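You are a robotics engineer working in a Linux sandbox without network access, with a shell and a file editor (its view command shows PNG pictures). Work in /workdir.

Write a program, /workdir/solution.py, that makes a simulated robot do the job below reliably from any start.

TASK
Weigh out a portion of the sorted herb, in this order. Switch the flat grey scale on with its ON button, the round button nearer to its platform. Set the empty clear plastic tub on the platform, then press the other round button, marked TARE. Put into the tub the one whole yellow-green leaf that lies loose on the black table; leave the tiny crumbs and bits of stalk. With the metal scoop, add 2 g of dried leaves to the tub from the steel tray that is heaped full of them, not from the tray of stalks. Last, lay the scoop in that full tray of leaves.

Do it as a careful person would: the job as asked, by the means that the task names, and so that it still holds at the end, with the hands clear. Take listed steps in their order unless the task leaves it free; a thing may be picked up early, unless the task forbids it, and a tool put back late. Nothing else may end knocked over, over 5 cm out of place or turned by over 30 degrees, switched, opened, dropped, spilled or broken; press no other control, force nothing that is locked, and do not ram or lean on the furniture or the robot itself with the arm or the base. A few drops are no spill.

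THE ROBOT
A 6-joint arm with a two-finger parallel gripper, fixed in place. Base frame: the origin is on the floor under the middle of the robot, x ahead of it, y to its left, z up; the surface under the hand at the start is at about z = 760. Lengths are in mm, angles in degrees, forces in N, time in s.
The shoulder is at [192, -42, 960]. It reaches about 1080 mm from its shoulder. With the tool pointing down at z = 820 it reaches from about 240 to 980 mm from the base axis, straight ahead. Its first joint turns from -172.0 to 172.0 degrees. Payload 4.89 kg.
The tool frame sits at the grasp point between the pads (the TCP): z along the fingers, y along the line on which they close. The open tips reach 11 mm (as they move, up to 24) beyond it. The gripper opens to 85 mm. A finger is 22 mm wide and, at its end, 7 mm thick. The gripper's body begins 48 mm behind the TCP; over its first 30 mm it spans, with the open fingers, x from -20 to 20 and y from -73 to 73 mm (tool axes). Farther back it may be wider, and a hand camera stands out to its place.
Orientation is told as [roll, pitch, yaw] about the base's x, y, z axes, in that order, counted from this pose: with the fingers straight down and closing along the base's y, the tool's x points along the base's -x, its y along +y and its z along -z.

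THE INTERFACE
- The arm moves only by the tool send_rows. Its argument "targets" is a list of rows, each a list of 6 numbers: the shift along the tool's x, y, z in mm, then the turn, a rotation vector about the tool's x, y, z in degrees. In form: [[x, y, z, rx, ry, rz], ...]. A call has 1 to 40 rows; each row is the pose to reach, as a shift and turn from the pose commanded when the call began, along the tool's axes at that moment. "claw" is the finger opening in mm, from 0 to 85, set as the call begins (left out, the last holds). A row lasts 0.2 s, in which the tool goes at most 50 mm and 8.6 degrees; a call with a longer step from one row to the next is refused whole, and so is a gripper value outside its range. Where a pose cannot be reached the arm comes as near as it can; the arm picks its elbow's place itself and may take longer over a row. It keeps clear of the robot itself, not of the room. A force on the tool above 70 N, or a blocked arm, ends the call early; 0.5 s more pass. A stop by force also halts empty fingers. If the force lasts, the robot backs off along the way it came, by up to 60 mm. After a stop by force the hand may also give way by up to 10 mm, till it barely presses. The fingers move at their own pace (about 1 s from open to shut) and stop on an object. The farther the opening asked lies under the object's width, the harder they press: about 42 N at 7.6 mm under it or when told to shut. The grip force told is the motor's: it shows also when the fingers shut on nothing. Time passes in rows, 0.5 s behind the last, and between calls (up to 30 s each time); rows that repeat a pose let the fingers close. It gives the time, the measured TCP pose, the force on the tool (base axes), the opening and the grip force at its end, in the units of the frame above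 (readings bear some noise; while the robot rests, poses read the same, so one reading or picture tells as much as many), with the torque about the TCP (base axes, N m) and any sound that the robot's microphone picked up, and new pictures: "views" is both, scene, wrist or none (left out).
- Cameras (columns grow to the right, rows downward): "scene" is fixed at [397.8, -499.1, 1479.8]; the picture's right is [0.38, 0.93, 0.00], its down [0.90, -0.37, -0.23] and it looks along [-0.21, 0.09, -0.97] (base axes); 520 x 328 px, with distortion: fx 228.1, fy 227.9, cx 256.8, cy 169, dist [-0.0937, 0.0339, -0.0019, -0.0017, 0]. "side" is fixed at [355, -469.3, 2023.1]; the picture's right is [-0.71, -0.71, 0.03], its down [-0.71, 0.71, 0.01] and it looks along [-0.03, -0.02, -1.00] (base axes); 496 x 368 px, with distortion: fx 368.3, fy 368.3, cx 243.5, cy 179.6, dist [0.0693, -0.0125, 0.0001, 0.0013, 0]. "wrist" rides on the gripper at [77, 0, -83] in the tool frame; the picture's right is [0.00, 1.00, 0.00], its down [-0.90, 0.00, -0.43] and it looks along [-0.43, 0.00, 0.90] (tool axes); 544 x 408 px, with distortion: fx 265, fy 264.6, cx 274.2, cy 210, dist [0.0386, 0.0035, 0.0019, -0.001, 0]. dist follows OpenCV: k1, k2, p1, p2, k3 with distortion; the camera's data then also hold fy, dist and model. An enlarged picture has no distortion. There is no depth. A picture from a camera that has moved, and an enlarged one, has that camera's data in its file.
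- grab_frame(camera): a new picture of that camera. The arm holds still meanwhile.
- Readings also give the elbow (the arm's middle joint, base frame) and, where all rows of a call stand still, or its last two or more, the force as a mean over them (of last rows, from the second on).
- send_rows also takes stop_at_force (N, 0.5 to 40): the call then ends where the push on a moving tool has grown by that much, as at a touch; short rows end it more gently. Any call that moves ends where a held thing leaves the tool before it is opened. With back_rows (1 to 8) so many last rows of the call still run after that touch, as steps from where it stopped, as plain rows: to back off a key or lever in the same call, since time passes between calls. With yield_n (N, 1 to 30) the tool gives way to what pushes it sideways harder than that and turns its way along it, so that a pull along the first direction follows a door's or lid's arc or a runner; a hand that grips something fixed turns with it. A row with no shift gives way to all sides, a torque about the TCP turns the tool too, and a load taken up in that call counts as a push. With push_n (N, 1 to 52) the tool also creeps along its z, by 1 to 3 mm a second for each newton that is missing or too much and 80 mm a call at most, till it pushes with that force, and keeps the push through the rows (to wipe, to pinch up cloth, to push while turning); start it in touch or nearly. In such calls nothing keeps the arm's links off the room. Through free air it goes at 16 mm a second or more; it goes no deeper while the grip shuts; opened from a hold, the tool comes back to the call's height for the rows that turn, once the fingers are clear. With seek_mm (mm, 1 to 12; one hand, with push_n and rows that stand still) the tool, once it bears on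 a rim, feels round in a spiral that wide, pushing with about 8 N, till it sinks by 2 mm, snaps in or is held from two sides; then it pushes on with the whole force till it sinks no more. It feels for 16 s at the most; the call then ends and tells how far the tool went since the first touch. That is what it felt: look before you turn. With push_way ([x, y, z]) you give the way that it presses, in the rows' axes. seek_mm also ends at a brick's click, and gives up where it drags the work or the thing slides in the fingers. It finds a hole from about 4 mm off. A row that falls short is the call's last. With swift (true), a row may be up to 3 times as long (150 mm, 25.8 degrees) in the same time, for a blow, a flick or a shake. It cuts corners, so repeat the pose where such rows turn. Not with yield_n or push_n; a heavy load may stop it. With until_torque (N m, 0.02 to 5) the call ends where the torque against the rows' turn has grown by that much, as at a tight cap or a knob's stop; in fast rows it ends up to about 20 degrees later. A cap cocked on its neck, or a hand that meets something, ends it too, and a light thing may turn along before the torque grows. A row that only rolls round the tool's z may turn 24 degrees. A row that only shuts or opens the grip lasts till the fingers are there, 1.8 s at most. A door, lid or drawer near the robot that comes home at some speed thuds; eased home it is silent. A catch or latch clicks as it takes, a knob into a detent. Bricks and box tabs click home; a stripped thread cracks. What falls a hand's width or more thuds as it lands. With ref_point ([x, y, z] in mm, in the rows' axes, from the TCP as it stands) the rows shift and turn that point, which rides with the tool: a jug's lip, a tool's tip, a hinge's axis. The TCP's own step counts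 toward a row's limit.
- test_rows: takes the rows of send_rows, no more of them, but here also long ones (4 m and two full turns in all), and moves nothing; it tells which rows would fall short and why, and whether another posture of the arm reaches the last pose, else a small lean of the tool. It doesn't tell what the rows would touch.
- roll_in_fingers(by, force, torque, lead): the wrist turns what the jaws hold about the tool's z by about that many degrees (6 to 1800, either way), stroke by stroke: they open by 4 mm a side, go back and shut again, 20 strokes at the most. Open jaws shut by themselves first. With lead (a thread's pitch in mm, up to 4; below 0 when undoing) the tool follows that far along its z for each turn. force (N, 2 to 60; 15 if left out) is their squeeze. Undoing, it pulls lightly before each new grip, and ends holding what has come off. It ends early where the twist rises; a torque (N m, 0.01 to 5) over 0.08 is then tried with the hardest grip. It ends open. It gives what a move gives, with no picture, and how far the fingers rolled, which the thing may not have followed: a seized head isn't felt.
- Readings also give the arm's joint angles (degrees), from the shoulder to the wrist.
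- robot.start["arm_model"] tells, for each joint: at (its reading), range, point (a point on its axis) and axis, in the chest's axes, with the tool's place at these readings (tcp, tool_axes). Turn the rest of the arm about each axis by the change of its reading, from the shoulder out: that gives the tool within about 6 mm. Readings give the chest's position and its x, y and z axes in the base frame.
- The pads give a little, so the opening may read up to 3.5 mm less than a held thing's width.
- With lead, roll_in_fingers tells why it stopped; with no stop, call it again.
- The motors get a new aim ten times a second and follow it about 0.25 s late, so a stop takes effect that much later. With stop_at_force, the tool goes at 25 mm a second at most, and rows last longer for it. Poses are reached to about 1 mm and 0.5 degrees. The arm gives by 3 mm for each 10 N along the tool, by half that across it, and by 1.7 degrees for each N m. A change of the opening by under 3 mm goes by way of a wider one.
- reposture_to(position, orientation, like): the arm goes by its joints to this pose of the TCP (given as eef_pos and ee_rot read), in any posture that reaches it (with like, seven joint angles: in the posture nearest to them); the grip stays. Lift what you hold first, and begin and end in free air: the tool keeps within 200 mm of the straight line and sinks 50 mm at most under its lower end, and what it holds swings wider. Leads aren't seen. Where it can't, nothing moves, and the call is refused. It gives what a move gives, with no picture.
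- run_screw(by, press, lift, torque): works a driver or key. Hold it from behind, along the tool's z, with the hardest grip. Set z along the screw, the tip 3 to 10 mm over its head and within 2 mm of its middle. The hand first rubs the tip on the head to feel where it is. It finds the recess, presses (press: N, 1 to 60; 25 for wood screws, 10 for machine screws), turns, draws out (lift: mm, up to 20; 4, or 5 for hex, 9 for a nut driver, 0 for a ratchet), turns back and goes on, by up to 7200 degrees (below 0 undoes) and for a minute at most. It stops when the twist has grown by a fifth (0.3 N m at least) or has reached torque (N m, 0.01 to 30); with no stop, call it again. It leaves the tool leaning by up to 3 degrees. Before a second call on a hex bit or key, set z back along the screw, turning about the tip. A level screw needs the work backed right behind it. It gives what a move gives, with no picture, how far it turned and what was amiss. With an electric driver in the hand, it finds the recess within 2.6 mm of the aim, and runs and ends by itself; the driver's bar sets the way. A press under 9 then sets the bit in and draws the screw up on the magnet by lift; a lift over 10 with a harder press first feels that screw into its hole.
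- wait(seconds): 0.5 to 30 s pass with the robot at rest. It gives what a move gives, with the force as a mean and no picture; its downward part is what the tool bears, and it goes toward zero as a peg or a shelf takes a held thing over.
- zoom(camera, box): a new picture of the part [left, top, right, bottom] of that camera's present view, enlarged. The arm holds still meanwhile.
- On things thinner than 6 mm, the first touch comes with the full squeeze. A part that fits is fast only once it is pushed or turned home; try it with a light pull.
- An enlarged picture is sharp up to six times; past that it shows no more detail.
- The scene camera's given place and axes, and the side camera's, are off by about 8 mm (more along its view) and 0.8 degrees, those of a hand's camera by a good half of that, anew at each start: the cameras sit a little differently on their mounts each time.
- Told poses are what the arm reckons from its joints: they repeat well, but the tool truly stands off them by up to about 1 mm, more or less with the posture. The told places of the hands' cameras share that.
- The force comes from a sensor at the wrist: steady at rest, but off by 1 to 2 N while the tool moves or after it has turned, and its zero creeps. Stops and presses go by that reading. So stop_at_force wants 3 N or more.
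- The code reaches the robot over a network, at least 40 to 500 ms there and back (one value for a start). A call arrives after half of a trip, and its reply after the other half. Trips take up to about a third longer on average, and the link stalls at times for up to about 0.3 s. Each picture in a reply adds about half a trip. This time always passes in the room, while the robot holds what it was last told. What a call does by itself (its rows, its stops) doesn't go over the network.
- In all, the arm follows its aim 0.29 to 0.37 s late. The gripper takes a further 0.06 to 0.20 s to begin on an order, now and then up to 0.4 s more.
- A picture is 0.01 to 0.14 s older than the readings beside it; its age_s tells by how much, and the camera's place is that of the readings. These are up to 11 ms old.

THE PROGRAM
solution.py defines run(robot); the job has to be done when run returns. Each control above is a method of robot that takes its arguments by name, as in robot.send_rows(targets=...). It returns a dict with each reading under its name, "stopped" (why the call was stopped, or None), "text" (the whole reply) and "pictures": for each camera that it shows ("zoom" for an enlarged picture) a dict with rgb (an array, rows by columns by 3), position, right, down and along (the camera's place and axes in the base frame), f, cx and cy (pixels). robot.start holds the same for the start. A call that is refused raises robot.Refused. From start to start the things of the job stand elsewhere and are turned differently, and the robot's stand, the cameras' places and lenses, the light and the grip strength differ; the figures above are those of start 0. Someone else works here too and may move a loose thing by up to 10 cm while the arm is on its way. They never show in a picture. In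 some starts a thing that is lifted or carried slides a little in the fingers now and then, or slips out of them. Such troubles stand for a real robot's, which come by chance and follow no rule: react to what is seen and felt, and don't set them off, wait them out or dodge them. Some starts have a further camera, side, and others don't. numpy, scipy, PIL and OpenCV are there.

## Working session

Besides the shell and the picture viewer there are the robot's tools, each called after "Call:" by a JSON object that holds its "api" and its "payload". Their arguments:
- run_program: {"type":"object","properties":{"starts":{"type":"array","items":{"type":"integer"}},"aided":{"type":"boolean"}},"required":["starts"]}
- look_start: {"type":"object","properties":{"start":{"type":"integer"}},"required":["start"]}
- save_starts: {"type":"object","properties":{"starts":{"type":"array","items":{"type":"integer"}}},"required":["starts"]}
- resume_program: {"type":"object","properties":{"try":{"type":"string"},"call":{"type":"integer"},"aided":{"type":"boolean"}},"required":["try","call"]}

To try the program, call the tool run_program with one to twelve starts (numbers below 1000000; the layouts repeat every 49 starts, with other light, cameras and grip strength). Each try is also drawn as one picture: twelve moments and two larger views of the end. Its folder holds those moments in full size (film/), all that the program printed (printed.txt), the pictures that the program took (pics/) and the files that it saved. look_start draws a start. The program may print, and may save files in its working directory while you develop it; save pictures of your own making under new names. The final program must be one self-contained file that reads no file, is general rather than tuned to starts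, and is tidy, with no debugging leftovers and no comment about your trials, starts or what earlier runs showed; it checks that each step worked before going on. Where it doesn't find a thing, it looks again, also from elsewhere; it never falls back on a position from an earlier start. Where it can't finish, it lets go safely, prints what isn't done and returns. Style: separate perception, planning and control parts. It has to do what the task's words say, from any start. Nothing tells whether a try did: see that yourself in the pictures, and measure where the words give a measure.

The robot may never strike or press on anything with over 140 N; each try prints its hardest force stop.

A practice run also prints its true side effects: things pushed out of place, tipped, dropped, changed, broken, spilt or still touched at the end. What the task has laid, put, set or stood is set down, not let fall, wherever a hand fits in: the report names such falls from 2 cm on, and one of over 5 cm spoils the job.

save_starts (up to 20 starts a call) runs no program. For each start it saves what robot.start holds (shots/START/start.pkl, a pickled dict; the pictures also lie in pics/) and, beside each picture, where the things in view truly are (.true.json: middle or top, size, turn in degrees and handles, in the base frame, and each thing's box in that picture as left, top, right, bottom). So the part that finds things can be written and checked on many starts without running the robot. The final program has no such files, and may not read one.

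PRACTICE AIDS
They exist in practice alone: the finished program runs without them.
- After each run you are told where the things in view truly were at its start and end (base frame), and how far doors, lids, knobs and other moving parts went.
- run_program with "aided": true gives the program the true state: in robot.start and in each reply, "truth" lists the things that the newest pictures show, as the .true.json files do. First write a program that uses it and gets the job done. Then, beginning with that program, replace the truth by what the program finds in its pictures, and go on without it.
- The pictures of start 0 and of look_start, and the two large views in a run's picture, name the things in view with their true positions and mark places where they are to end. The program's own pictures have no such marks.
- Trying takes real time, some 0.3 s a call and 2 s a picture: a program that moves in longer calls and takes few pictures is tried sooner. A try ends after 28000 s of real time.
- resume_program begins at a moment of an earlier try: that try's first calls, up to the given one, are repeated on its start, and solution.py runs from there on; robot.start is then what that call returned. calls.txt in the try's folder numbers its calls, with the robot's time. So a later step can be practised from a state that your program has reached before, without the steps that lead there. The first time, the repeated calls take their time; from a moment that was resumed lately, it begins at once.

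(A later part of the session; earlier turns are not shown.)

```bash
cd /workdir && wc -l src/*.py && cat build.sh && cat src/a_geometry.py src/b_vision.py
```

```text
  113 src/a_geometry.py
  274 src/b_vision.py
  275 src/c_things.py
  433 src/d_planning.py
  159 src/e_control.py
  556 src/f_job.py
   15 src/g_run.py
 1825 total
#!/bin/sh
cd /workdir; cat src/*.py $(for f in "$@"; do echo dev/$f.py; done) > solution.py; python3 -m py_compile solution.py && wc -l solution.py
"""Weighs out 2 g of dried herb: scale on, tub on it, tare, one leaf, scooped leaves, scoop into the tray.

Lengths are in mm, angles in degrees, forces in N and masses in g, all in the robot's base frame.
"""
from contextlib import suppress
from dataclasses import dataclass, replace
from itertools import product
from typing import NamedTuple

import cv2
import numpy as np
from scipy import fft
from scipy.spatial.transform import Rotation

# ======================================================================================================
# Geometry
# ======================================================================================================

TABLE_Z = 760.0
UP = np.array([0.0, 0.0, 1.0])
TOOL_DOWN = np.diag([-1.0, 1.0, -1.0])
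LENS_IN_TOOL = np.array([77.0, 0.0, -83.0])


def turn(axes, degrees):
    return Rotation.from_euler(axes, degrees, degrees=True).as_matrix()


def angle_between(axes, other):
    return float(np.degrees(np.arccos(np.clip((np.trace(axes.T @ other) - 1) / 2, -1, 1))))


def wrap(angle, period=360.0):
    return (angle + period / 2) % period - period / 2


def toward(heading):
    return np.array([np.cos(np.radians(heading)), np.sin(np.radians(heading)), 0.0])


def heading_of(vector):
    return float(np.degrees(np.arctan2(vector[1], vector[0])))


def tool_axes(heading, lean=0.0, roll=0.0):
    """Tool pointing down with its camera side toward `heading`; `lean` swings the fingertips that way."""
    return turn("z", heading + 180) @ TOOL_DOWN @ turn("y", lean) @ turn("x", roll)


def finger_reach(opening):
    """How far the fingertips stand out beyond the grasp point."""
    return 25 - 13 * (opening / 85) ** 2


class Pose(NamedTuple):
    position: np.ndarray
    axes: np.ndarray

    def at(self, local):
        return np.asarray(local, float) @ self.axes.T + self.position

    def __matmul__(self, inner):
        return Pose(self.at(inner.position), self.axes @ inner.axes)

    @property
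    def inverse(self):
        return Pose(-self.position @ self.axes, self.axes.T)

    def shifted(self, offset):
        return Pose(self.position + offset, self.axes)


def pose_of(reply):
    return Pose(np.array(reply["eef_pos"], float), turn("xyz", reply["ee_rot"]) @ TOOL_DOWN)


@dataclass
class Place:
    """Where a thing lies, and how well it matched its model there."""
    x: float
    y: float
    z: float = TABLE_Z
    yaw: float = 0.0
    pitch: float = 0.0
    roll: float = 0.0
    score: float = 0.0

    @classmethod
    def of(cls, pose):
        return cls(*pose.position, *Rotation.from_matrix(pose.axes).as_euler("ZYX", degrees=True))

    @property
    def origin(self):
        return np.array([self.x, self.y, self.z])

    @property
    def pose(self):
        return Pose(self.origin, turn("ZYX", [self.yaw, self.pitch, self.roll]))

    def at(self, local):
        return self.pose.at(local)

    def local(self, point):
        return self.pose.inverse.at(point)

    def distance(self, other):
        return float(np.hypot(self.x - other.x, self.y - other.y))

    def turned_like(self, other):
        """The same place of a thing that looks alike from both ends, with the yaw nearer to the other's."""
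        if abs(wrap(self.yaw - other.yaw)) <= 90:
            return self
        return replace(self, yaw=wrap(self.yaw + 180), pitch=-self.pitch, roll=-self.roll)


# ======================================================================================================
# Perception: cameras and outline matching
# ======================================================================================================

class View:
    """One picture and the camera that took it. `tool` and `opening` are given for the hand's camera."""

    def __init__(self, picture, tool=None, opening=85.0, mount=np.zeros(6)):
        self.rgb = np.ascontiguousarray(picture["rgb"], np.uint8)
        self.size = np.array(self.rgb.shape[1::-1])
        self.focal = np.array([picture["f"], picture.get("fy", picture["f"])], float)
        self.middle = np.array([picture["cx"], picture["cy"]], float)
        self.dist = np.array(picture.get("dist", np.zeros(5)), float)
        self.told_origin = np.array(picture["position"], float)
        self.told_axes = Rotation.from_matrix(
            np.column_stack([picture["right"], picture["down"], picture["along"]])).as_matrix()
        self.tool = tool
        self.remount(mount)
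        self.blur = max(1.0, self.focal[0] / 700)
        self.shade = cv2.GaussianBlur(np.log(self.rgb.mean(axis=2, dtype=np.float32) + 25), (0, 0), 0.6 * self.blur)
        self.clear = np.ones(self.shade.shape, np.uint8)
        if tool is not None:
            for part in finger_hulls(opening):
                self.hide(tool.at(part))

    def remount(self, mount):
        """Corrects the told camera by a shift (mm) and a turn (degrees) along its own axes."""
        self.origin = self.told_origin + self.told_axes @ mount[:3]
        self.axes = self.told_axes @ cv2.Rodrigues(np.radians(mount[3:]))[0]

    def hide(self, points):
        """Leaves out the part of the picture that a convex body covers."""
        corners = np.clip(self.project(points), -3000, 3000).astype(np.int32)
        cv2.fillConvexPoly(self.clear, cv2.convexHull(corners), 0)

    def dim_plants(self, grey):
        """Makes leaves look as dark as the table, so that steel stands out against them."""
        red, green, blue = np.moveaxis(cv2.medianBlur(self.rgb, 3) / np.float32(grey), -1, 0)
        steel = (blue - 2 * (np.minimum(red, green) - blue).clip(0)).clip(0) * np.float32(grey[2])
        self.shade = cv2.GaussianBlur(np.log(steel + 40), (0, 0), 0.6 * self.blur)
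        return self

    def project(self, points):
        local = (np.asarray(points, float) - self.origin) @ self.axes
        flat = local[..., :2] / np.maximum(local[..., 2:], 1e-3)
        if self.dist.any():
            x, y = flat[..., 0], flat[..., 1]
            square = np.minimum(x * x + y * y, 2.5)
            k1, k2, p1, p2, _ = self.dist
            radial = 1 + k1 * square + k2 * square ** 2
            x, y = np.clip(x, -2, 2), np.clip(y, -2, 2)
            flat = flat * radial[..., None] + np.stack([2 * p1 * x * y + p2 * (square + 2 * x * x),
                                                        p1 * (square + 2 * y * y) + 2 * p2 * x * y], -1)
        return self.middle + self.focal * flat

    def sample(self, image, pixels, blend=cv2.INTER_LINEAR):
        grid = np.atleast_2d(np.clip(pixels, -1e4, 1e4)).astype(np.float32)
        found = cv2.remap(image, grid.reshape(-1, grid.shape[-2], 2), None, blend, borderMode=cv2.BORDER_REPLICATE)
        return found.reshape(np.shape(pixels)[:-1] + image.shape[2:])

    def shows(self, pixels):
        inside = np.all((pixels > 2) & (pixels < self.size - 3), axis=-1)
        return inside & (self.sample(self.clear, pixels, cv2.INTER_NEAREST) > 0)

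    def on_table(self):
        """The spot of the table that lies in the middle of the picture's free part."""
        ray = self.axes @ [0, 0 if self.tool is None else -0.2, 1]
        return Place(*(self.origin + ray * (TABLE_Z - self.origin[2]) / min(ray[2], -0.3))[:2])

    def mm_per_pixel(self, point):
        return float(np.linalg.norm(point - self.origin) / self.focal[0])

    def flatten(self, image, points):
        """The image at a grid of points in space, and where that is in sight."""
        pixels = self.project(points)
        step = np.linalg.norm(points[0, 1] - points[0, 0]) / self.mm_per_pixel(points.mean(axis=(0, 1)))
        if step > 1.3:
            image = cv2.GaussianBlur(image, (0, 0), 0.4 * step)
        return self.sample(image, pixels), self.shows(pixels)


def box_corners(x, y, z):
    return np.array(np.meshgrid(x, y, z), float).reshape(3, -1).T


def finger_hulls(opening):
    """Convex bodies in the tool frame that hold the two fingers and their links."""
    half, tip = opening / 2, finger_reach(opening)
    for side in (-1, 1):
        yield np.vstack([box_corners((-12, 13), (side * (half - 2), side * (half + 11)), (tip,)),
                         box_corners((-12, 13), (side * (half - 2), side * (half + 18)), (tip - 22, tip - 45))])
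        yield np.vstack([box_corners((-14, 14), (side * half, side * (half + 32)), (tip - 42,)),
                         box_corners((-18, 18), (side * (half - 15), side * 70), (-62,))])


def grid_on(place, x, y, step, height):
    """Points on a level plane of a thing's own frame; rows run along its y, columns along its x."""
    xs, ys = np.meshgrid(np.arange(x[0], x[1] + step / 2, step), np.arange(y[0], y[1] + step / 2, step))
    return place.at(np.stack([xs, ys, np.full_like(xs, height)], -1))


@dataclass
class Outline:
    """Points on a thing's edges, the outward direction at each, and which side is brighter (0: either)."""
    points: np.ndarray
    outward: np.ndarray
    along: np.ndarray
    inner_brighter: np.ndarray

    @classmethod
    def through(cls, corners, inner_brighter=0, spacing=4.0):
        """An open line through the corners, which has the inside on its left as seen from above."""
        corners = np.asarray(corners, float)
        way = np.r_[0, np.cumsum(np.linalg.norm(np.diff(corners, axis=0), axis=1))]
        ends = np.linspace(0, way[-1], max(2, int(round(way[-1] / spacing)) + 1))
        line = np.column_stack([np.interp(ends, way, column) for column in corners.T])
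        along = np.diff(line, axis=0)
        along /= np.linalg.norm(along, axis=1, keepdims=True)
        return cls((line[1:] + line[:-1]) / 2, np.cross(along, UP), along, np.full(len(along), float(inner_brighter)))

    @classmethod
    def rounded(cls, x, y, radius, height, inner_brighter=0, spacing=4.0):
        corners = []
        for quarter, (cx, cy) in enumerate([(x[1] - radius, y[1] - radius), (x[0] + radius, y[1] - radius),
                                            (x[0] + radius, y[0] + radius), (x[1] - radius, y[0] + radius)]):
            corners += [[cx, cy, height] + radius * toward(90 * quarter + angle) for angle in range(0, 91, 10)]
        return cls.through(corners + corners[:1], inner_brighter, spacing)

    def __add__(self, other):
        return Outline(*(np.concatenate(pair) for pair in zip(vars(self).values(), vars(other).values())))

    def part(self, chosen):
        return Outline(*(values[chosen] for values in vars(self).values()))

    def placed(self, pose):
        return Outline(pose.at(self.points), self.outward @ pose.axes.T, self.along @ pose.axes.T, self.inner_brighter)


def edge_field(view, points):
    """Per grid point: the direction of the edge there and its doubled angle, both fading for weak edges."""
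    shade, seen = view.flatten(view.shade, points)
    gx, gy = (cv2.Sobel(shade, cv2.CV_32F, *order, scale=0.125) for order in ((1, 0), (0, 1)))
    size = np.sqrt(gx * gx + gy * gy + 0.03 ** 2)
    seen = cv2.erode(seen.astype(np.uint8), np.ones((3, 3), np.uint8))
    gx, gy = gx / size * seen, gy / size * seen
    return np.dstack([gx, gy, gx * gx - gy * gy, 2 * gx * gy])


def search(views, outline, near, reach, headings, step, count):
    """The places within `reach` of `near`, and as high and tilted, where an outline best matches the views."""
    outline = outline.placed(replace(near, x=0, y=0, z=0, yaw=0).pose)
    levels = np.round(outline.points[:, 2] / 15)
    radius = int(np.linalg.norm(outline.points[:, :2], axis=1).max() / step) + 2
    cells = int(reach / step)
    side = cv2.getOptimalDFTSize(2 * (cells + radius) + 1)
    span = np.array([-cells - radius, side - 1 - cells - radius]) * step
    spectra = {}
    for level in np.unique(levels):
        points = grid_on(Place(*near.origin), span, span, step, outline.points[levels == level, 2].mean())
        spectra[level] = fft.rfft2(np.mean([edge_field(view, points) for view in views], axis=0), axes=(0, 1))
    best = np.full((2 * cells + 1,) * 2, -np.inf)
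    best_heading = np.zeros_like(best)
    for heading in headings:
        turned, total = outline.placed(Pose(np.zeros(3), turn("z", heading))), 0
        nx, ny = (turned.outward[:, :2] / np.linalg.norm(turned.outward[:, :2], axis=1, keepdims=True)).T
        either = turned.inner_brighter == 0
        weights = np.column_stack([-nx * turned.inner_brighter, -ny * turned.inner_brighter,
                                   (nx * nx - ny * ny) * either, 2 * nx * ny * either])
        column, row = np.round(turned.points[:, :2] / step).astype(int).T + radius
        for level, spectrum in spectra.items():
            stencil, chosen = np.zeros((side, side, 4), np.float32), levels == level
            np.add.at(stencil, (row[chosen], column[chosen]), weights[chosen])
            total = total + (spectrum * fft.rfft2(stencil, axes=(0, 1)).conj()).sum(axis=2)
        match = fft.irfft2(total, (side, side))[:len(best), :len(best)] / len(levels)
        best_heading[match > best] = heading
        best = np.maximum(best, match)
    places = []
    for _ in range(count):
        row, column = np.unravel_index(np.argmax(best), best.shape)
        places.append(replace(near, x=near.x + (column - cells) * step, y=near.y + (row - cells) * step,
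                              yaw=best_heading[row, column]))
        cv2.circle(best, (int(column), int(row)), int(20 / step), -1.0, -1)
    return places


def nearest_edges(view, outline, reach):
    """For each outline point in sight: the nearest fitting edge, its normal in the picture and its strength."""
    pixels = view.project(outline.points)
    along = view.project(outline.points + outline.along) - pixels
    along /= np.linalg.norm(along, axis=1, keepdims=True) + 1e-9
    normals = along[:, ::-1] * [1, -1]
    outward = np.sum((view.project(outline.points + outline.outward) - pixels) * normals, axis=1)
    normals *= np.where(outward < 0, -1, 1)[:, None]
    unit = view.blur
    reach = max(reach / view.mm_per_pixel(outline.points.mean(axis=0)), 1.2 * unit)
    offsets = np.arange(-np.ceil(2 * reach / unit) - 2, np.ceil(2 * reach / unit) + 3) * unit / 2
    line = pixels[:, None] + offsets[:, None] * normals[:, None]
    strips = [view.sample(view.shade, line + side * unit * along[:, None]) for side in (-1.5, 0, 1.5)]
    profile = np.mean(strips, axis=0)
    fall = profile[:, :-2] - profile[:, 2:]
    slant = np.abs(strips[0] - strips[2])[:, 1:-1] / 3
    fall = np.where(outline.inner_brighter[:, None] == 0, np.abs(fall), fall * outline.inner_brighter[:, None])
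    before, peak, after = fall[:, :-2], fall[:, 1:-1], fall[:, 2:]
    strength = np.clip(peak - slant[:, 1:-1], 0, None) * (peak >= before) * (peak >= after)
    strength /= strength + 0.02
    best = np.argmax(strength * np.exp(-0.5 * (offsets[2:-2] / reach) ** 2), axis=1)
    pick = np.arange(len(best)), best
    nudge = (after - before)[pick] / (2 * (2 * peak - before - after)[pick] + 1e-9)
    found = offsets[2:-2][best] + np.clip(nudge, -0.5, 0.5) * unit / 2
    seen = view.shows(pixels) & view.shows(line[:, 0]) & view.shows(line[:, -1])
    return pixels + found[:, None] * normals, normals, strength[pick] * seen, seen


def fit(views, shape, guess, slack, reaches=(8, 5, 3, 2, 1.5)):
    """Adjusts numbers until the outline shape(numbers) lies on the views' edges; `slack` is their leeway."""
    guess, numbers = np.array(guess, float), np.array(guess, float)
    for reach in reaches:
        outline = shape(numbers)
        edges = [nearest_edges(view, outline, reach) for view in views]
        softness = [max(0.35 * reach / view.mm_per_pixel(outline.points.mean(axis=0)), 0.5 * view.blur)
                    for view in views]
        strength = np.concatenate([edge[2] for edge in edges])

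        def misses(trial):
            points = shape(trial).points
            return np.concatenate([np.sum((view.project(points) - edge[0]) * edge[1], axis=1) / soft
                                   for view, edge, soft in zip(views, edges, softness)])

        miss = misses(numbers)
        slopes = np.column_stack([(misses(numbers + 0.01 * step) - miss) / 0.01 for step in np.diag(slack)])
        drift, change = (numbers - guess) / slack, np.zeros(len(guess))
        for _ in range(4):
            weights = 0.2 * strength / (1 + (miss + slopes @ change) ** 2)
            change = -np.linalg.solve(slopes.T @ (slopes * weights[:, None]) + np.eye(len(guess)),
                                      slopes.T @ (weights * miss) + drift)
        numbers = numbers + change * slack
    shape(numbers)
    return numbers


def agreement(views, outline):
    """How well an outline lies on the views' edges, from 0 to 1; less where under half of it is in sight."""
    total = shown = 0.0
    for view in views:
        edges, _, strength, seen = nearest_edges(view, outline, 1.5)
        miss = np.linalg.norm(edges - view.project(outline.points), axis=1)
        leeway = max(0.8 * view.blur, 1.0 / view.mm_per_pixel(outline.points.mean(axis=0)))
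        total += np.sum(strength * np.exp(-0.5 * (miss / leeway) ** 2))
        shown += seen.sum()
    return float(total / max(shown, 0.5 * len(outline.points)))


def refine(views, outline, place, reaches=(8, 5, 3, 2, 1.5), **leeway):
    """Fits a thing's x, y and yaw to the views, and also its z, pitch or roll where they are given leeway."""
    leeway = dict(x=10.0, y=10.0, yaw=8.0) | leeway

    def moved(numbers):
        return replace(place, **dict(zip(leeway, map(float, numbers))))

    found = moved(fit(views, lambda numbers: outline.placed(moved(numbers).pose),
                      [getattr(place, name) for name in leeway], np.array(list(leeway.values())), reaches))
    return replace(found, score=agreement(views, outline.placed(found.pose)))


def best_first(places):
    return sorted(places, key=lambda place: -place.score)


def locate(views, outline, near, reach, headings, step=3.0, count=4):
    """Searches for an outline and refines the best matches."""
    rough = search(views, outline, near, reach, headings, step, count)
    return best_first(refine(views, outline, place) for place in rough)
```

```bash
cd /workdir && cat src/c_things.py
```

```text
# ======================================================================================================
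# Perception: the things of the job
# ======================================================================================================

# The scale's frame: origin on the table under the middle of the platform, x away from the display.
PLATFORM_HEIGHT = 21.0
ON_BUTTON, TARE_BUTTON = np.array([-98.0, -15.0, 19.0]), np.array([-119.0, -15.0, 19.0])
DISPLAY_MIDDLE = np.array([-108.0, 35.0, 18.0])
DISPLAY = (Outline.rounded((-126.2, -89.7), (-3.3, 74.2), 1, 18.2, -1, spacing=3)
           + Outline.rounded((-122.7, -93.4), (1.2, 69.5), 1, 18.3, 1, spacing=3)
           + Outline.rounded((-141.7, -84.7), (-41.7, 77.7), 1, 18, spacing=3))
SCALE = (DISPLAY + Outline.rounded((-148.3, 85), (-82.7, 82.7), 12, 16.3)
         + Outline.rounded((-77.2, 76), (-73.8, 73.8), 13, PLATFORM_HEIGHT))

# The tub's frame has y along its length, a tray's frame has x along its length.
TUB_HALF, TUB_HEIGHT = np.array([73.6, 93.6]), 44.7
TUB = (Outline.rounded((-73.6, 73.6), (-93.6, 93.6), 24, TUB_HEIGHT, 1)
       + Outline.rounded((-69.3, 69.3), (-89.2, 89.2), 20, TUB_HEIGHT, -1)
       + Outline.rounded((-57.9, 57.9), (-77.7, 77.7), 14, 1.2, -1, spacing=6)
       + Outline.rounded((-54, 54), (-73.8, 73.8), 12, 1.2, 1, spacing=6))
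TRAY = (Outline.rounded((-160, 160), (-113, 113), 32, 44, 1, spacing=6)
        + Outline.rounded((-147, 147), (-100, 100), 20, 44, 0, spacing=6))

# The scoop's frame: origin in the middle of the back plate's top edge, x toward the lip, z out of the bowl.
SCOOP_LIP = np.array([102.0, 0.0, -19.7])
SCOOP_NECK = np.array([-30.0, 0.0, -5.7])
SCOOP_DEPTH, RESTING_ROLL = 27.5, 12.8
SCOOP_RIM = np.array([[0, -30, 0]] + [[59.5 + 42.5 * np.cos(a) ** 0.72, 30 * np.sin(a), -19.7 * np.cos(a) ** 0.86]
                                      for a in np.radians(np.linspace(-89.9, 89.9, 25))] + [[0, 30, 0]])
HANDLE_SIDE = np.array([[-4, 6.5, -5.7], [-16, 6, -5.7], [-30, 7.5, -5.7], [-44, 10, -5.7], [-54, 10.3, -5.7],
                        [-62, 7.5, -5.7], [-66, 2.5, -5.7]])
SCOOP_POINTS = np.vstack([SCOOP_RIM, HANDLE_SIDE - [0, 0, 11],
                          box_corners(range(0, 81, 10), (-10, 0, 10), (1 - SCOOP_DEPTH,))])
BOWL = Outline.through(SCOOP_RIM, spacing=3) + Outline.through([[0, 30, 0], [0, -30, 0]], spacing=2.5)
SCOOP = BOWL + Outline.through(np.vstack([HANDLE_SIDE, HANDLE_SIDE[::-1] * [1, -1, 1]]))
SCOOP_ON_TABLE = replace(SCOOP, inner_brighter=np.ones(len(SCOOP.points)))

LEAF_LENGTH, LEAF_WIDTH = 44.0, 26.0


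def accepted(places, least):
    places = best_first(places)
    return places[0] if places and places[0].score >= least else None


def find_scale(view, near, reach):
    return accepted(locate([view], SCALE, near, reach, range(0, 360, 6), step=5, count=3), 0.42)


def find_display(view, scale):
    """The scale's place as its display alone shows it, within a few mm of the known one."""
    rough, = search([view], DISPLAY, scale, 9, [scale.yaw], 1.0, 1)
    return accepted([refine([view], DISPLAY, place, (3, 2, 1.5)) for place in (rough, scale)], 0.5)


def display_in_place(view, scale):
    seen = find_display(view, scale)
    return bool(seen) and np.linalg.norm(seen.at(DISPLAY_MIDDLE) - scale.at(DISPLAY_MIDDLE)) < 5


def calibrate(views, scale):
    """The hand camera's true seat on its mount and the scale's place, from views of the scale."""
    def shape(numbers):
        for view in views:
            view.remount(numbers[3:])
        return SCALE.placed(Place(numbers[0], numbers[1], yaw=numbers[2]).pose)

    numbers = fit(views, shape, np.r_[scale.x, scale.y, scale.yaw, np.zeros(6)],
                  np.array([15, 15, 3, 4, 4, 7, 0.5, 0.5, 0.5]), (14, 10, 7, 5, 3, 2, 1.5, 1.5))
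    poorest = min(agreement([view], shape(numbers)) for view in views)
    return numbers[3:], Place(numbers[0], numbers[1], yaw=numbers[2], score=poorest)


def find_tub(view, near, reach):
    """The tub, standing on the table, on the platform or aslant between the two."""
    level = [place for height in (0, PLATFORM_HEIGHT)
             for place in locate([view], TUB, Place(near.x, near.y, TABLE_Z + height), reach, range(0, 180, 5))]
    best = best_first(level)[0]
    aslant = [refine([view], TUB, replace(best, z=TABLE_Z + 14, pitch=pitch, roll=roll), z=8, pitch=6, roll=6)
              for pitch, roll in ((0, 0), (11, 0), (-11, 0), (0, 10), (0, -10))]
    tub = accepted([best] + [replace(place, score=place.score - 0.08) for place in aslant], 0.48)
    return tub and tub.turned_like(near)


def find_scoop(view, near, reach, taken):
    """The scoop, lying on its bowl on the table; `taken` tells the spots where other things stand."""
    near = Place(near.x, near.y, TABLE_Z + SCOOP_DEPTH)
    rough = search([view], SCOOP_ON_TABLE, near, reach, range(0, 360, 6), 3, 6)
    return accepted([refine([view], SCOOP_ON_TABLE, replace(place, roll=roll), roll=6.0) for place in rough
                     if not taken(place.at([30, 0, 0])) for roll in (RESTING_ROLL, -RESTING_ROLL)], 0.48)


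def judge_scoop(views, place, least=0.05):
    """Scores a place by all parts of the outline together, so that two straight edges do not pass for a scoop."""
    x, y, _ = SCOOP.points.T
    side, handle = (x > 1) & (x < 70), x < -1
    parts = (x >= 70, np.abs(x) <= 1, side & (y > 0), side & (y < 0), handle & (y > 0), handle & (y <= 0))
    scores = np.array([agreement(views, SCOOP.part(part).placed(place.pose)) for part in parts])
    sunk = place.at(SCOOP_POINTS)[:, 2].min() < TABLE_Z - 7
    return replace(place, score=0.0 if sunk else float(np.exp(np.log(scores + least).mean()) - least))


def find_fallen_scoop(views, near, reach):
    """The likeliest pose of the scoop, also on other things or upside down, from views from several sides."""
    def both_ways_up(places):
        return [judge_scoop(views, refine(views, SCOOP, replace(place, roll=roll), z=12, pitch=12, roll=15))
                for place in places for roll in (0, 180)]

    levels = ((8, 3), (28, 3), (48, 3), (68, 3), (45, 22), (62, 22), (80, 22), (30, -15), (50, -15))
    fits = both_ways_up([near] + [
        place for (height, pitch), outline in product(levels, (SCOOP, SCOOP_ON_TABLE))
        for place in search(views, outline, Place(near.x, near.y, TABLE_Z + height, pitch=pitch), reach,
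                            range(0, 360, 6), 3, 2)])
    best = best_first(fits)[0]
    fits += both_ways_up(Place(*best.at([along, 0, 0]) + UP * up, best.yaw, best.pitch + tilt)
                         for along, up, tilt in product((-6, 6), (-7, 7), (-7, 7)))
    return accepted(fits, 0.36)


def lies_flat(scoop):
    """Whether the scoop rests on its bowl on the bare table."""
    return abs(scoop.z - TABLE_Z - SCOOP_DEPTH) < 6 and abs(scoop.pitch) < 7 and abs(wrap(scoop.roll)) < 26


def scoop_in_hand(view, hold):
    """The scoop's pose in the tool frame as the view shows it, near `hold`; None if it is not made out."""
    def slid(numbers):
        shift, spin = hold.axes @ numbers[:3], cv2.Rodrigues(hold.axes @ np.radians(numbers[3:]))[0]
        return Pose(shift, spin) @ hold

    def shape(numbers):
        return SCOOP.placed(view.tool @ slid(numbers))

    fits = []
    for ahead, down, pitch in product((-4, 0, 5, 10, 16, 23), (0, 5), (0, -9, 9)):
        numbers = fit([view], shape, [ahead, 0, -down, 0, pitch, 0], np.array([4, 1.5, 3, 8, 6, 3]), (4, 2.5, 1.5, 1))
        score = judge_scoop([view], Place.of(view.tool @ slid(numbers)), least=0.15).score
        fits.append((score - 0.001 * np.linalg.norm(numbers), slid(numbers)))
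    score, found = max(fits, key=lambda entry: entry[0])
    return found if score > 0.35 else None


def platform_colour(views, scale):
    """The grey of the scale's platform, against which other colours are judged."""
    points = grid_on(scale, (-55, 55), (-55, 55), 5, PLATFORM_HEIGHT)
    colours = [np.median(view.sample(view.rgb, view.project(points)), axis=(0, 1)) for view in views]
    return sorted(colours, key=sum)[(len(colours) - 1) // 2]


def plant_mask(rgb, grey, least=0.2):
    """Where a picture is yellow-green to tan."""
    red, green, blue = np.moveaxis(rgb.astype(np.float32) / grey.astype(np.float32), -1, 0)
    lesser, redness = np.minimum(red, green), np.log((red + 0.05) / (green + 0.05))
    return ((lesser - blue) / (lesser + 0.1) > least) & (redness > -0.1) & (redness < 0.45)


def find_leaf(view, near, reach, grey):
    """The whole leaf that lies by itself; its yaw runs along its length."""
    step = float(np.clip(view.mm_per_pixel(near.origin), 0.8, 1.5))
    points = grid_on(Place(*near.origin), (-reach, reach), (-reach, reach), step, 4)
    rgb, seen = view.flatten(view.rgb, points)
    mask = (plant_mask(rgb, grey, 0.24) & seen).astype(np.uint8)
    solid = cv2.morphologyEx(mask, cv2.MORPH_OPEN, cv2.getStructuringElement(cv2.MORPH_ELLIPSE, (5, 5)))
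    count, labels, stats, _ = cv2.connectedComponentsWithStats(solid)
    leaves = []
    for label in range(1, count):
        if not 350 < stats[label, cv2.CC_STAT_AREA] * step ** 2 < 1100:
            continue
        blob = points[labels == label][:, :2]
        spread, ways = np.linalg.eigh(np.cov(blob.T))
        width, length = 4 * np.sqrt(spread)
        leaf = Place(*blob.mean(axis=0), near.z, heading_of(ways[:, 1]))
        ring = view.project(leaf.at([toward(a) * [32, 25, 0] + UP * 4 for a in range(0, 360, 10)]))
        crowded = np.mean(plant_mask(view.sample(view.rgb, ring), grey, 0.24))
        leaf.score = float(np.exp(-((length - 38) / 9) ** 2 - ((width - 23) / 7) ** 2 - (crowded / 0.25) ** 2))
        leaves.append(leaf.turned_like(near))
    return accepted(leaves, 0.55)


def find_trays(view, grey):
    """The steel trays in a view, fullest first; a tray's score is the share of its floor under herb."""
    trays = []
    for tray in locate([view], TRAY, view.on_table(), 400, range(0, 180, 4), step=4, count=6):
        if tray.score > 0.45 and all(tray.distance(other) > 200 for other in trays):
            rgb, seen = view.flatten(view.rgb, grid_on(tray, (-120, 120), (-75, 75), 4, 22))
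            trays.append(replace(tray, score=(plant_mask(rgb, grey) & seen).sum() / max(seen.sum(), seen.size / 2)))
    return best_first(trays)


def has_moved(view, outline, place):
    """Whether an outline matches clearly better some way off its known place."""
    stayed = refine([view], outline, place, (4, 3, 2, 1.5), x=3, y=3, yaw=2)
    other = locate([view], outline, place, 130, place.yaw + np.arange(-30, 31, 5), count=2)[0]
    return other.distance(place) > 12 and other.score > stayed.score + 0.08


def herb_in_tub(view, tub, grey):
    """The points of the tub's floor that lie under leaves, one for each square mm."""
    points = grid_on(tub, (-62, 62), (-82, 82), 1.0, 5)
    rgb, seen = view.flatten(view.rgb, points)
    return points[plant_mask(rgb, grey) & seen]


def load_mask(views, hold, grey):
    """Leaves on the held scoop: they keep their place in pictures between which the hand has moved."""
    first = views[0]
    margin = np.vstack([SCOOP_RIM, SCOOP_RIM[1:-1] * [1.2, 1.5, 1], SCOOP_RIM[1:-1] * [1.2, 1.5, 0]])
    region = np.zeros(first.shade.shape, np.uint8)
    cv2.fillConvexPoly(region, cv2.convexHull(first.project((first.tool @ hold).at(margin)).astype(np.int32)), 1)
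    mask = region > 0
    for view in views:
        mask &= plant_mask(cv2.GaussianBlur(view.rgb, (0, 0), 0.8), grey, 0.22)
    for view in views[1:]:
        change = first.shade - view.shade
        change -= cv2.GaussianBlur(change, (0, 0), 3)
        detail = first.shade + view.shade
        detail -= cv2.GaussianBlur(detail, (0, 0), 3)
        mask &= cv2.GaussianBlur(change ** 2, (0, 0), 2.5) < 0.2 * cv2.GaussianBlur(detail ** 2, (0, 0), 2.5)
    return cv2.morphologyEx(mask.astype(np.uint8), cv2.MORPH_OPEN, np.ones((2, 2), np.uint8))


def load_area(views, hold, grey):
    """The area, in square mm, of the leaves that the held scoop carries."""
    bowl = (views[0].tool @ hold).at([60, 0, -15])
    depth = (bowl - views[0].origin) @ views[0].axes[:, 2]
    return float(load_mask(views, hold, grey).sum() * (depth / views[0].focal[0]) ** 2)


DIGIT_ROWS = """
    ...+++... ...+##... ...+++... ..++#++.. .....++.. .+######. ...+#++.. .###++++. ..++#++.. ..+###+..
    ..#####.. ..+###... .+#####+. .+#####+. ....+##.. .###++++. ..#####+. .#######. .+##+###. .###+##+.
    .+#+.+#+. .#####... .##...##. .##...##. ...+###.. .##...... .+#+.+##. ......##. .##...##. .##...##.
    .##...##. .#+.##... ......##. ......##. ...#++#.. .##...... .##...... .....+#+. .##...##. +##...+#.
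    .##...##. ....##... ......##. .....+##. ..+#.+#.. .##+##+.. +##.+++.. .....##.. .+#+.+##. +##...+#+
    .##...##. ....##... .....##+. ...+##+.. .+#..+#.. .#######. +######+. ....+#... ..#####.. .##+.+##.
    .##...##. ....##... ....##+.. ...+###+. .#+..+#.. .++...##+ +##+.+##. ....##... .+#+++#+. .+#####+.
    .##...##. ....##... ...##.... ......##. +#+..##+. ......+#+ +##...##+ ...+#+... +##...##+ ..+++.++.
    .##...##. ....##... ..##..... .+....##+ +#######+ ......+#+ .##...##+ ...##.... +#+...+#+ ......#+.
    .+#+.+#+. ....##... .##+..... +##...##+ .....##+. +##...##+ .##+..##. ..+##.... +##...##+ .##..+#+.
    ..#####.. .#######+ +#######. .#######. .....+#+. .#######. .+#####+. ..+#+.... .###+###. .+#####+.
    ...+++... .#######+ .+++++++. ..+###+.. ......+.. ..+###+.. ...+#++.. ..+++.... ..++#++.. ..+###+..
"""
DIGITS = [cv2.resize(np.float32([[".+#".index(dot) for dot in row] for row in DIGIT_ROWS.split()[digit::10]]),
                     None, fx=4, fy=4, interpolation=cv2.INTER_LINEAR) for digit in range(10)]
BLANK = "blank"


def read_display(view, scale):
    """The grams on the scale's display, BLANK if it is switched off, None if it cannot be read."""
    scale = find_display(view, scale)
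    if scale is None:
        return None
    step, pitch = 0.4, 14.2
    across, down = np.meshgrid(np.arange(69, 2, -step), np.arange(-93.4, -122, -step))
    points = scale.at(np.stack([down, across, np.full_like(down, 18.3)], -1))
    shade, seen = view.flatten(view.shade, points)
    if not seen.all():
        return None
    ink = cv2.morphologyEx(shade, cv2.MORPH_BLACKHAT, cv2.getStructuringElement(cv2.MORPH_ELLIPSE, (19, 19)))
    readings = []
    for count in (1, 2):
        number, worst = 0, 1.0
        for place in range(count):
            column = int(round((69 - 46.8 + (place - (count - 1) / 2) * pitch) / step))
            cell = ink[1:60, column - 23:column + 23]
            matches = [cv2.matchTemplate(cell, digit, cv2.TM_CCOEFF_NORMED).max() for digit in DIGITS]
            number, worst = 10 * number + int(np.argmax(matches)), min(worst, max(matches))
        readings.append((worst, number))
    match, number = max(readings)
    if match > 0.78:
        return number
    glare = np.mean(view.flatten(view.rgb, points)[0].min(axis=2) > 235)
    return BLANK if np.percentile(ink[8:52, 45:150], 90) < 0.05 and glare < 0.05 else None
```

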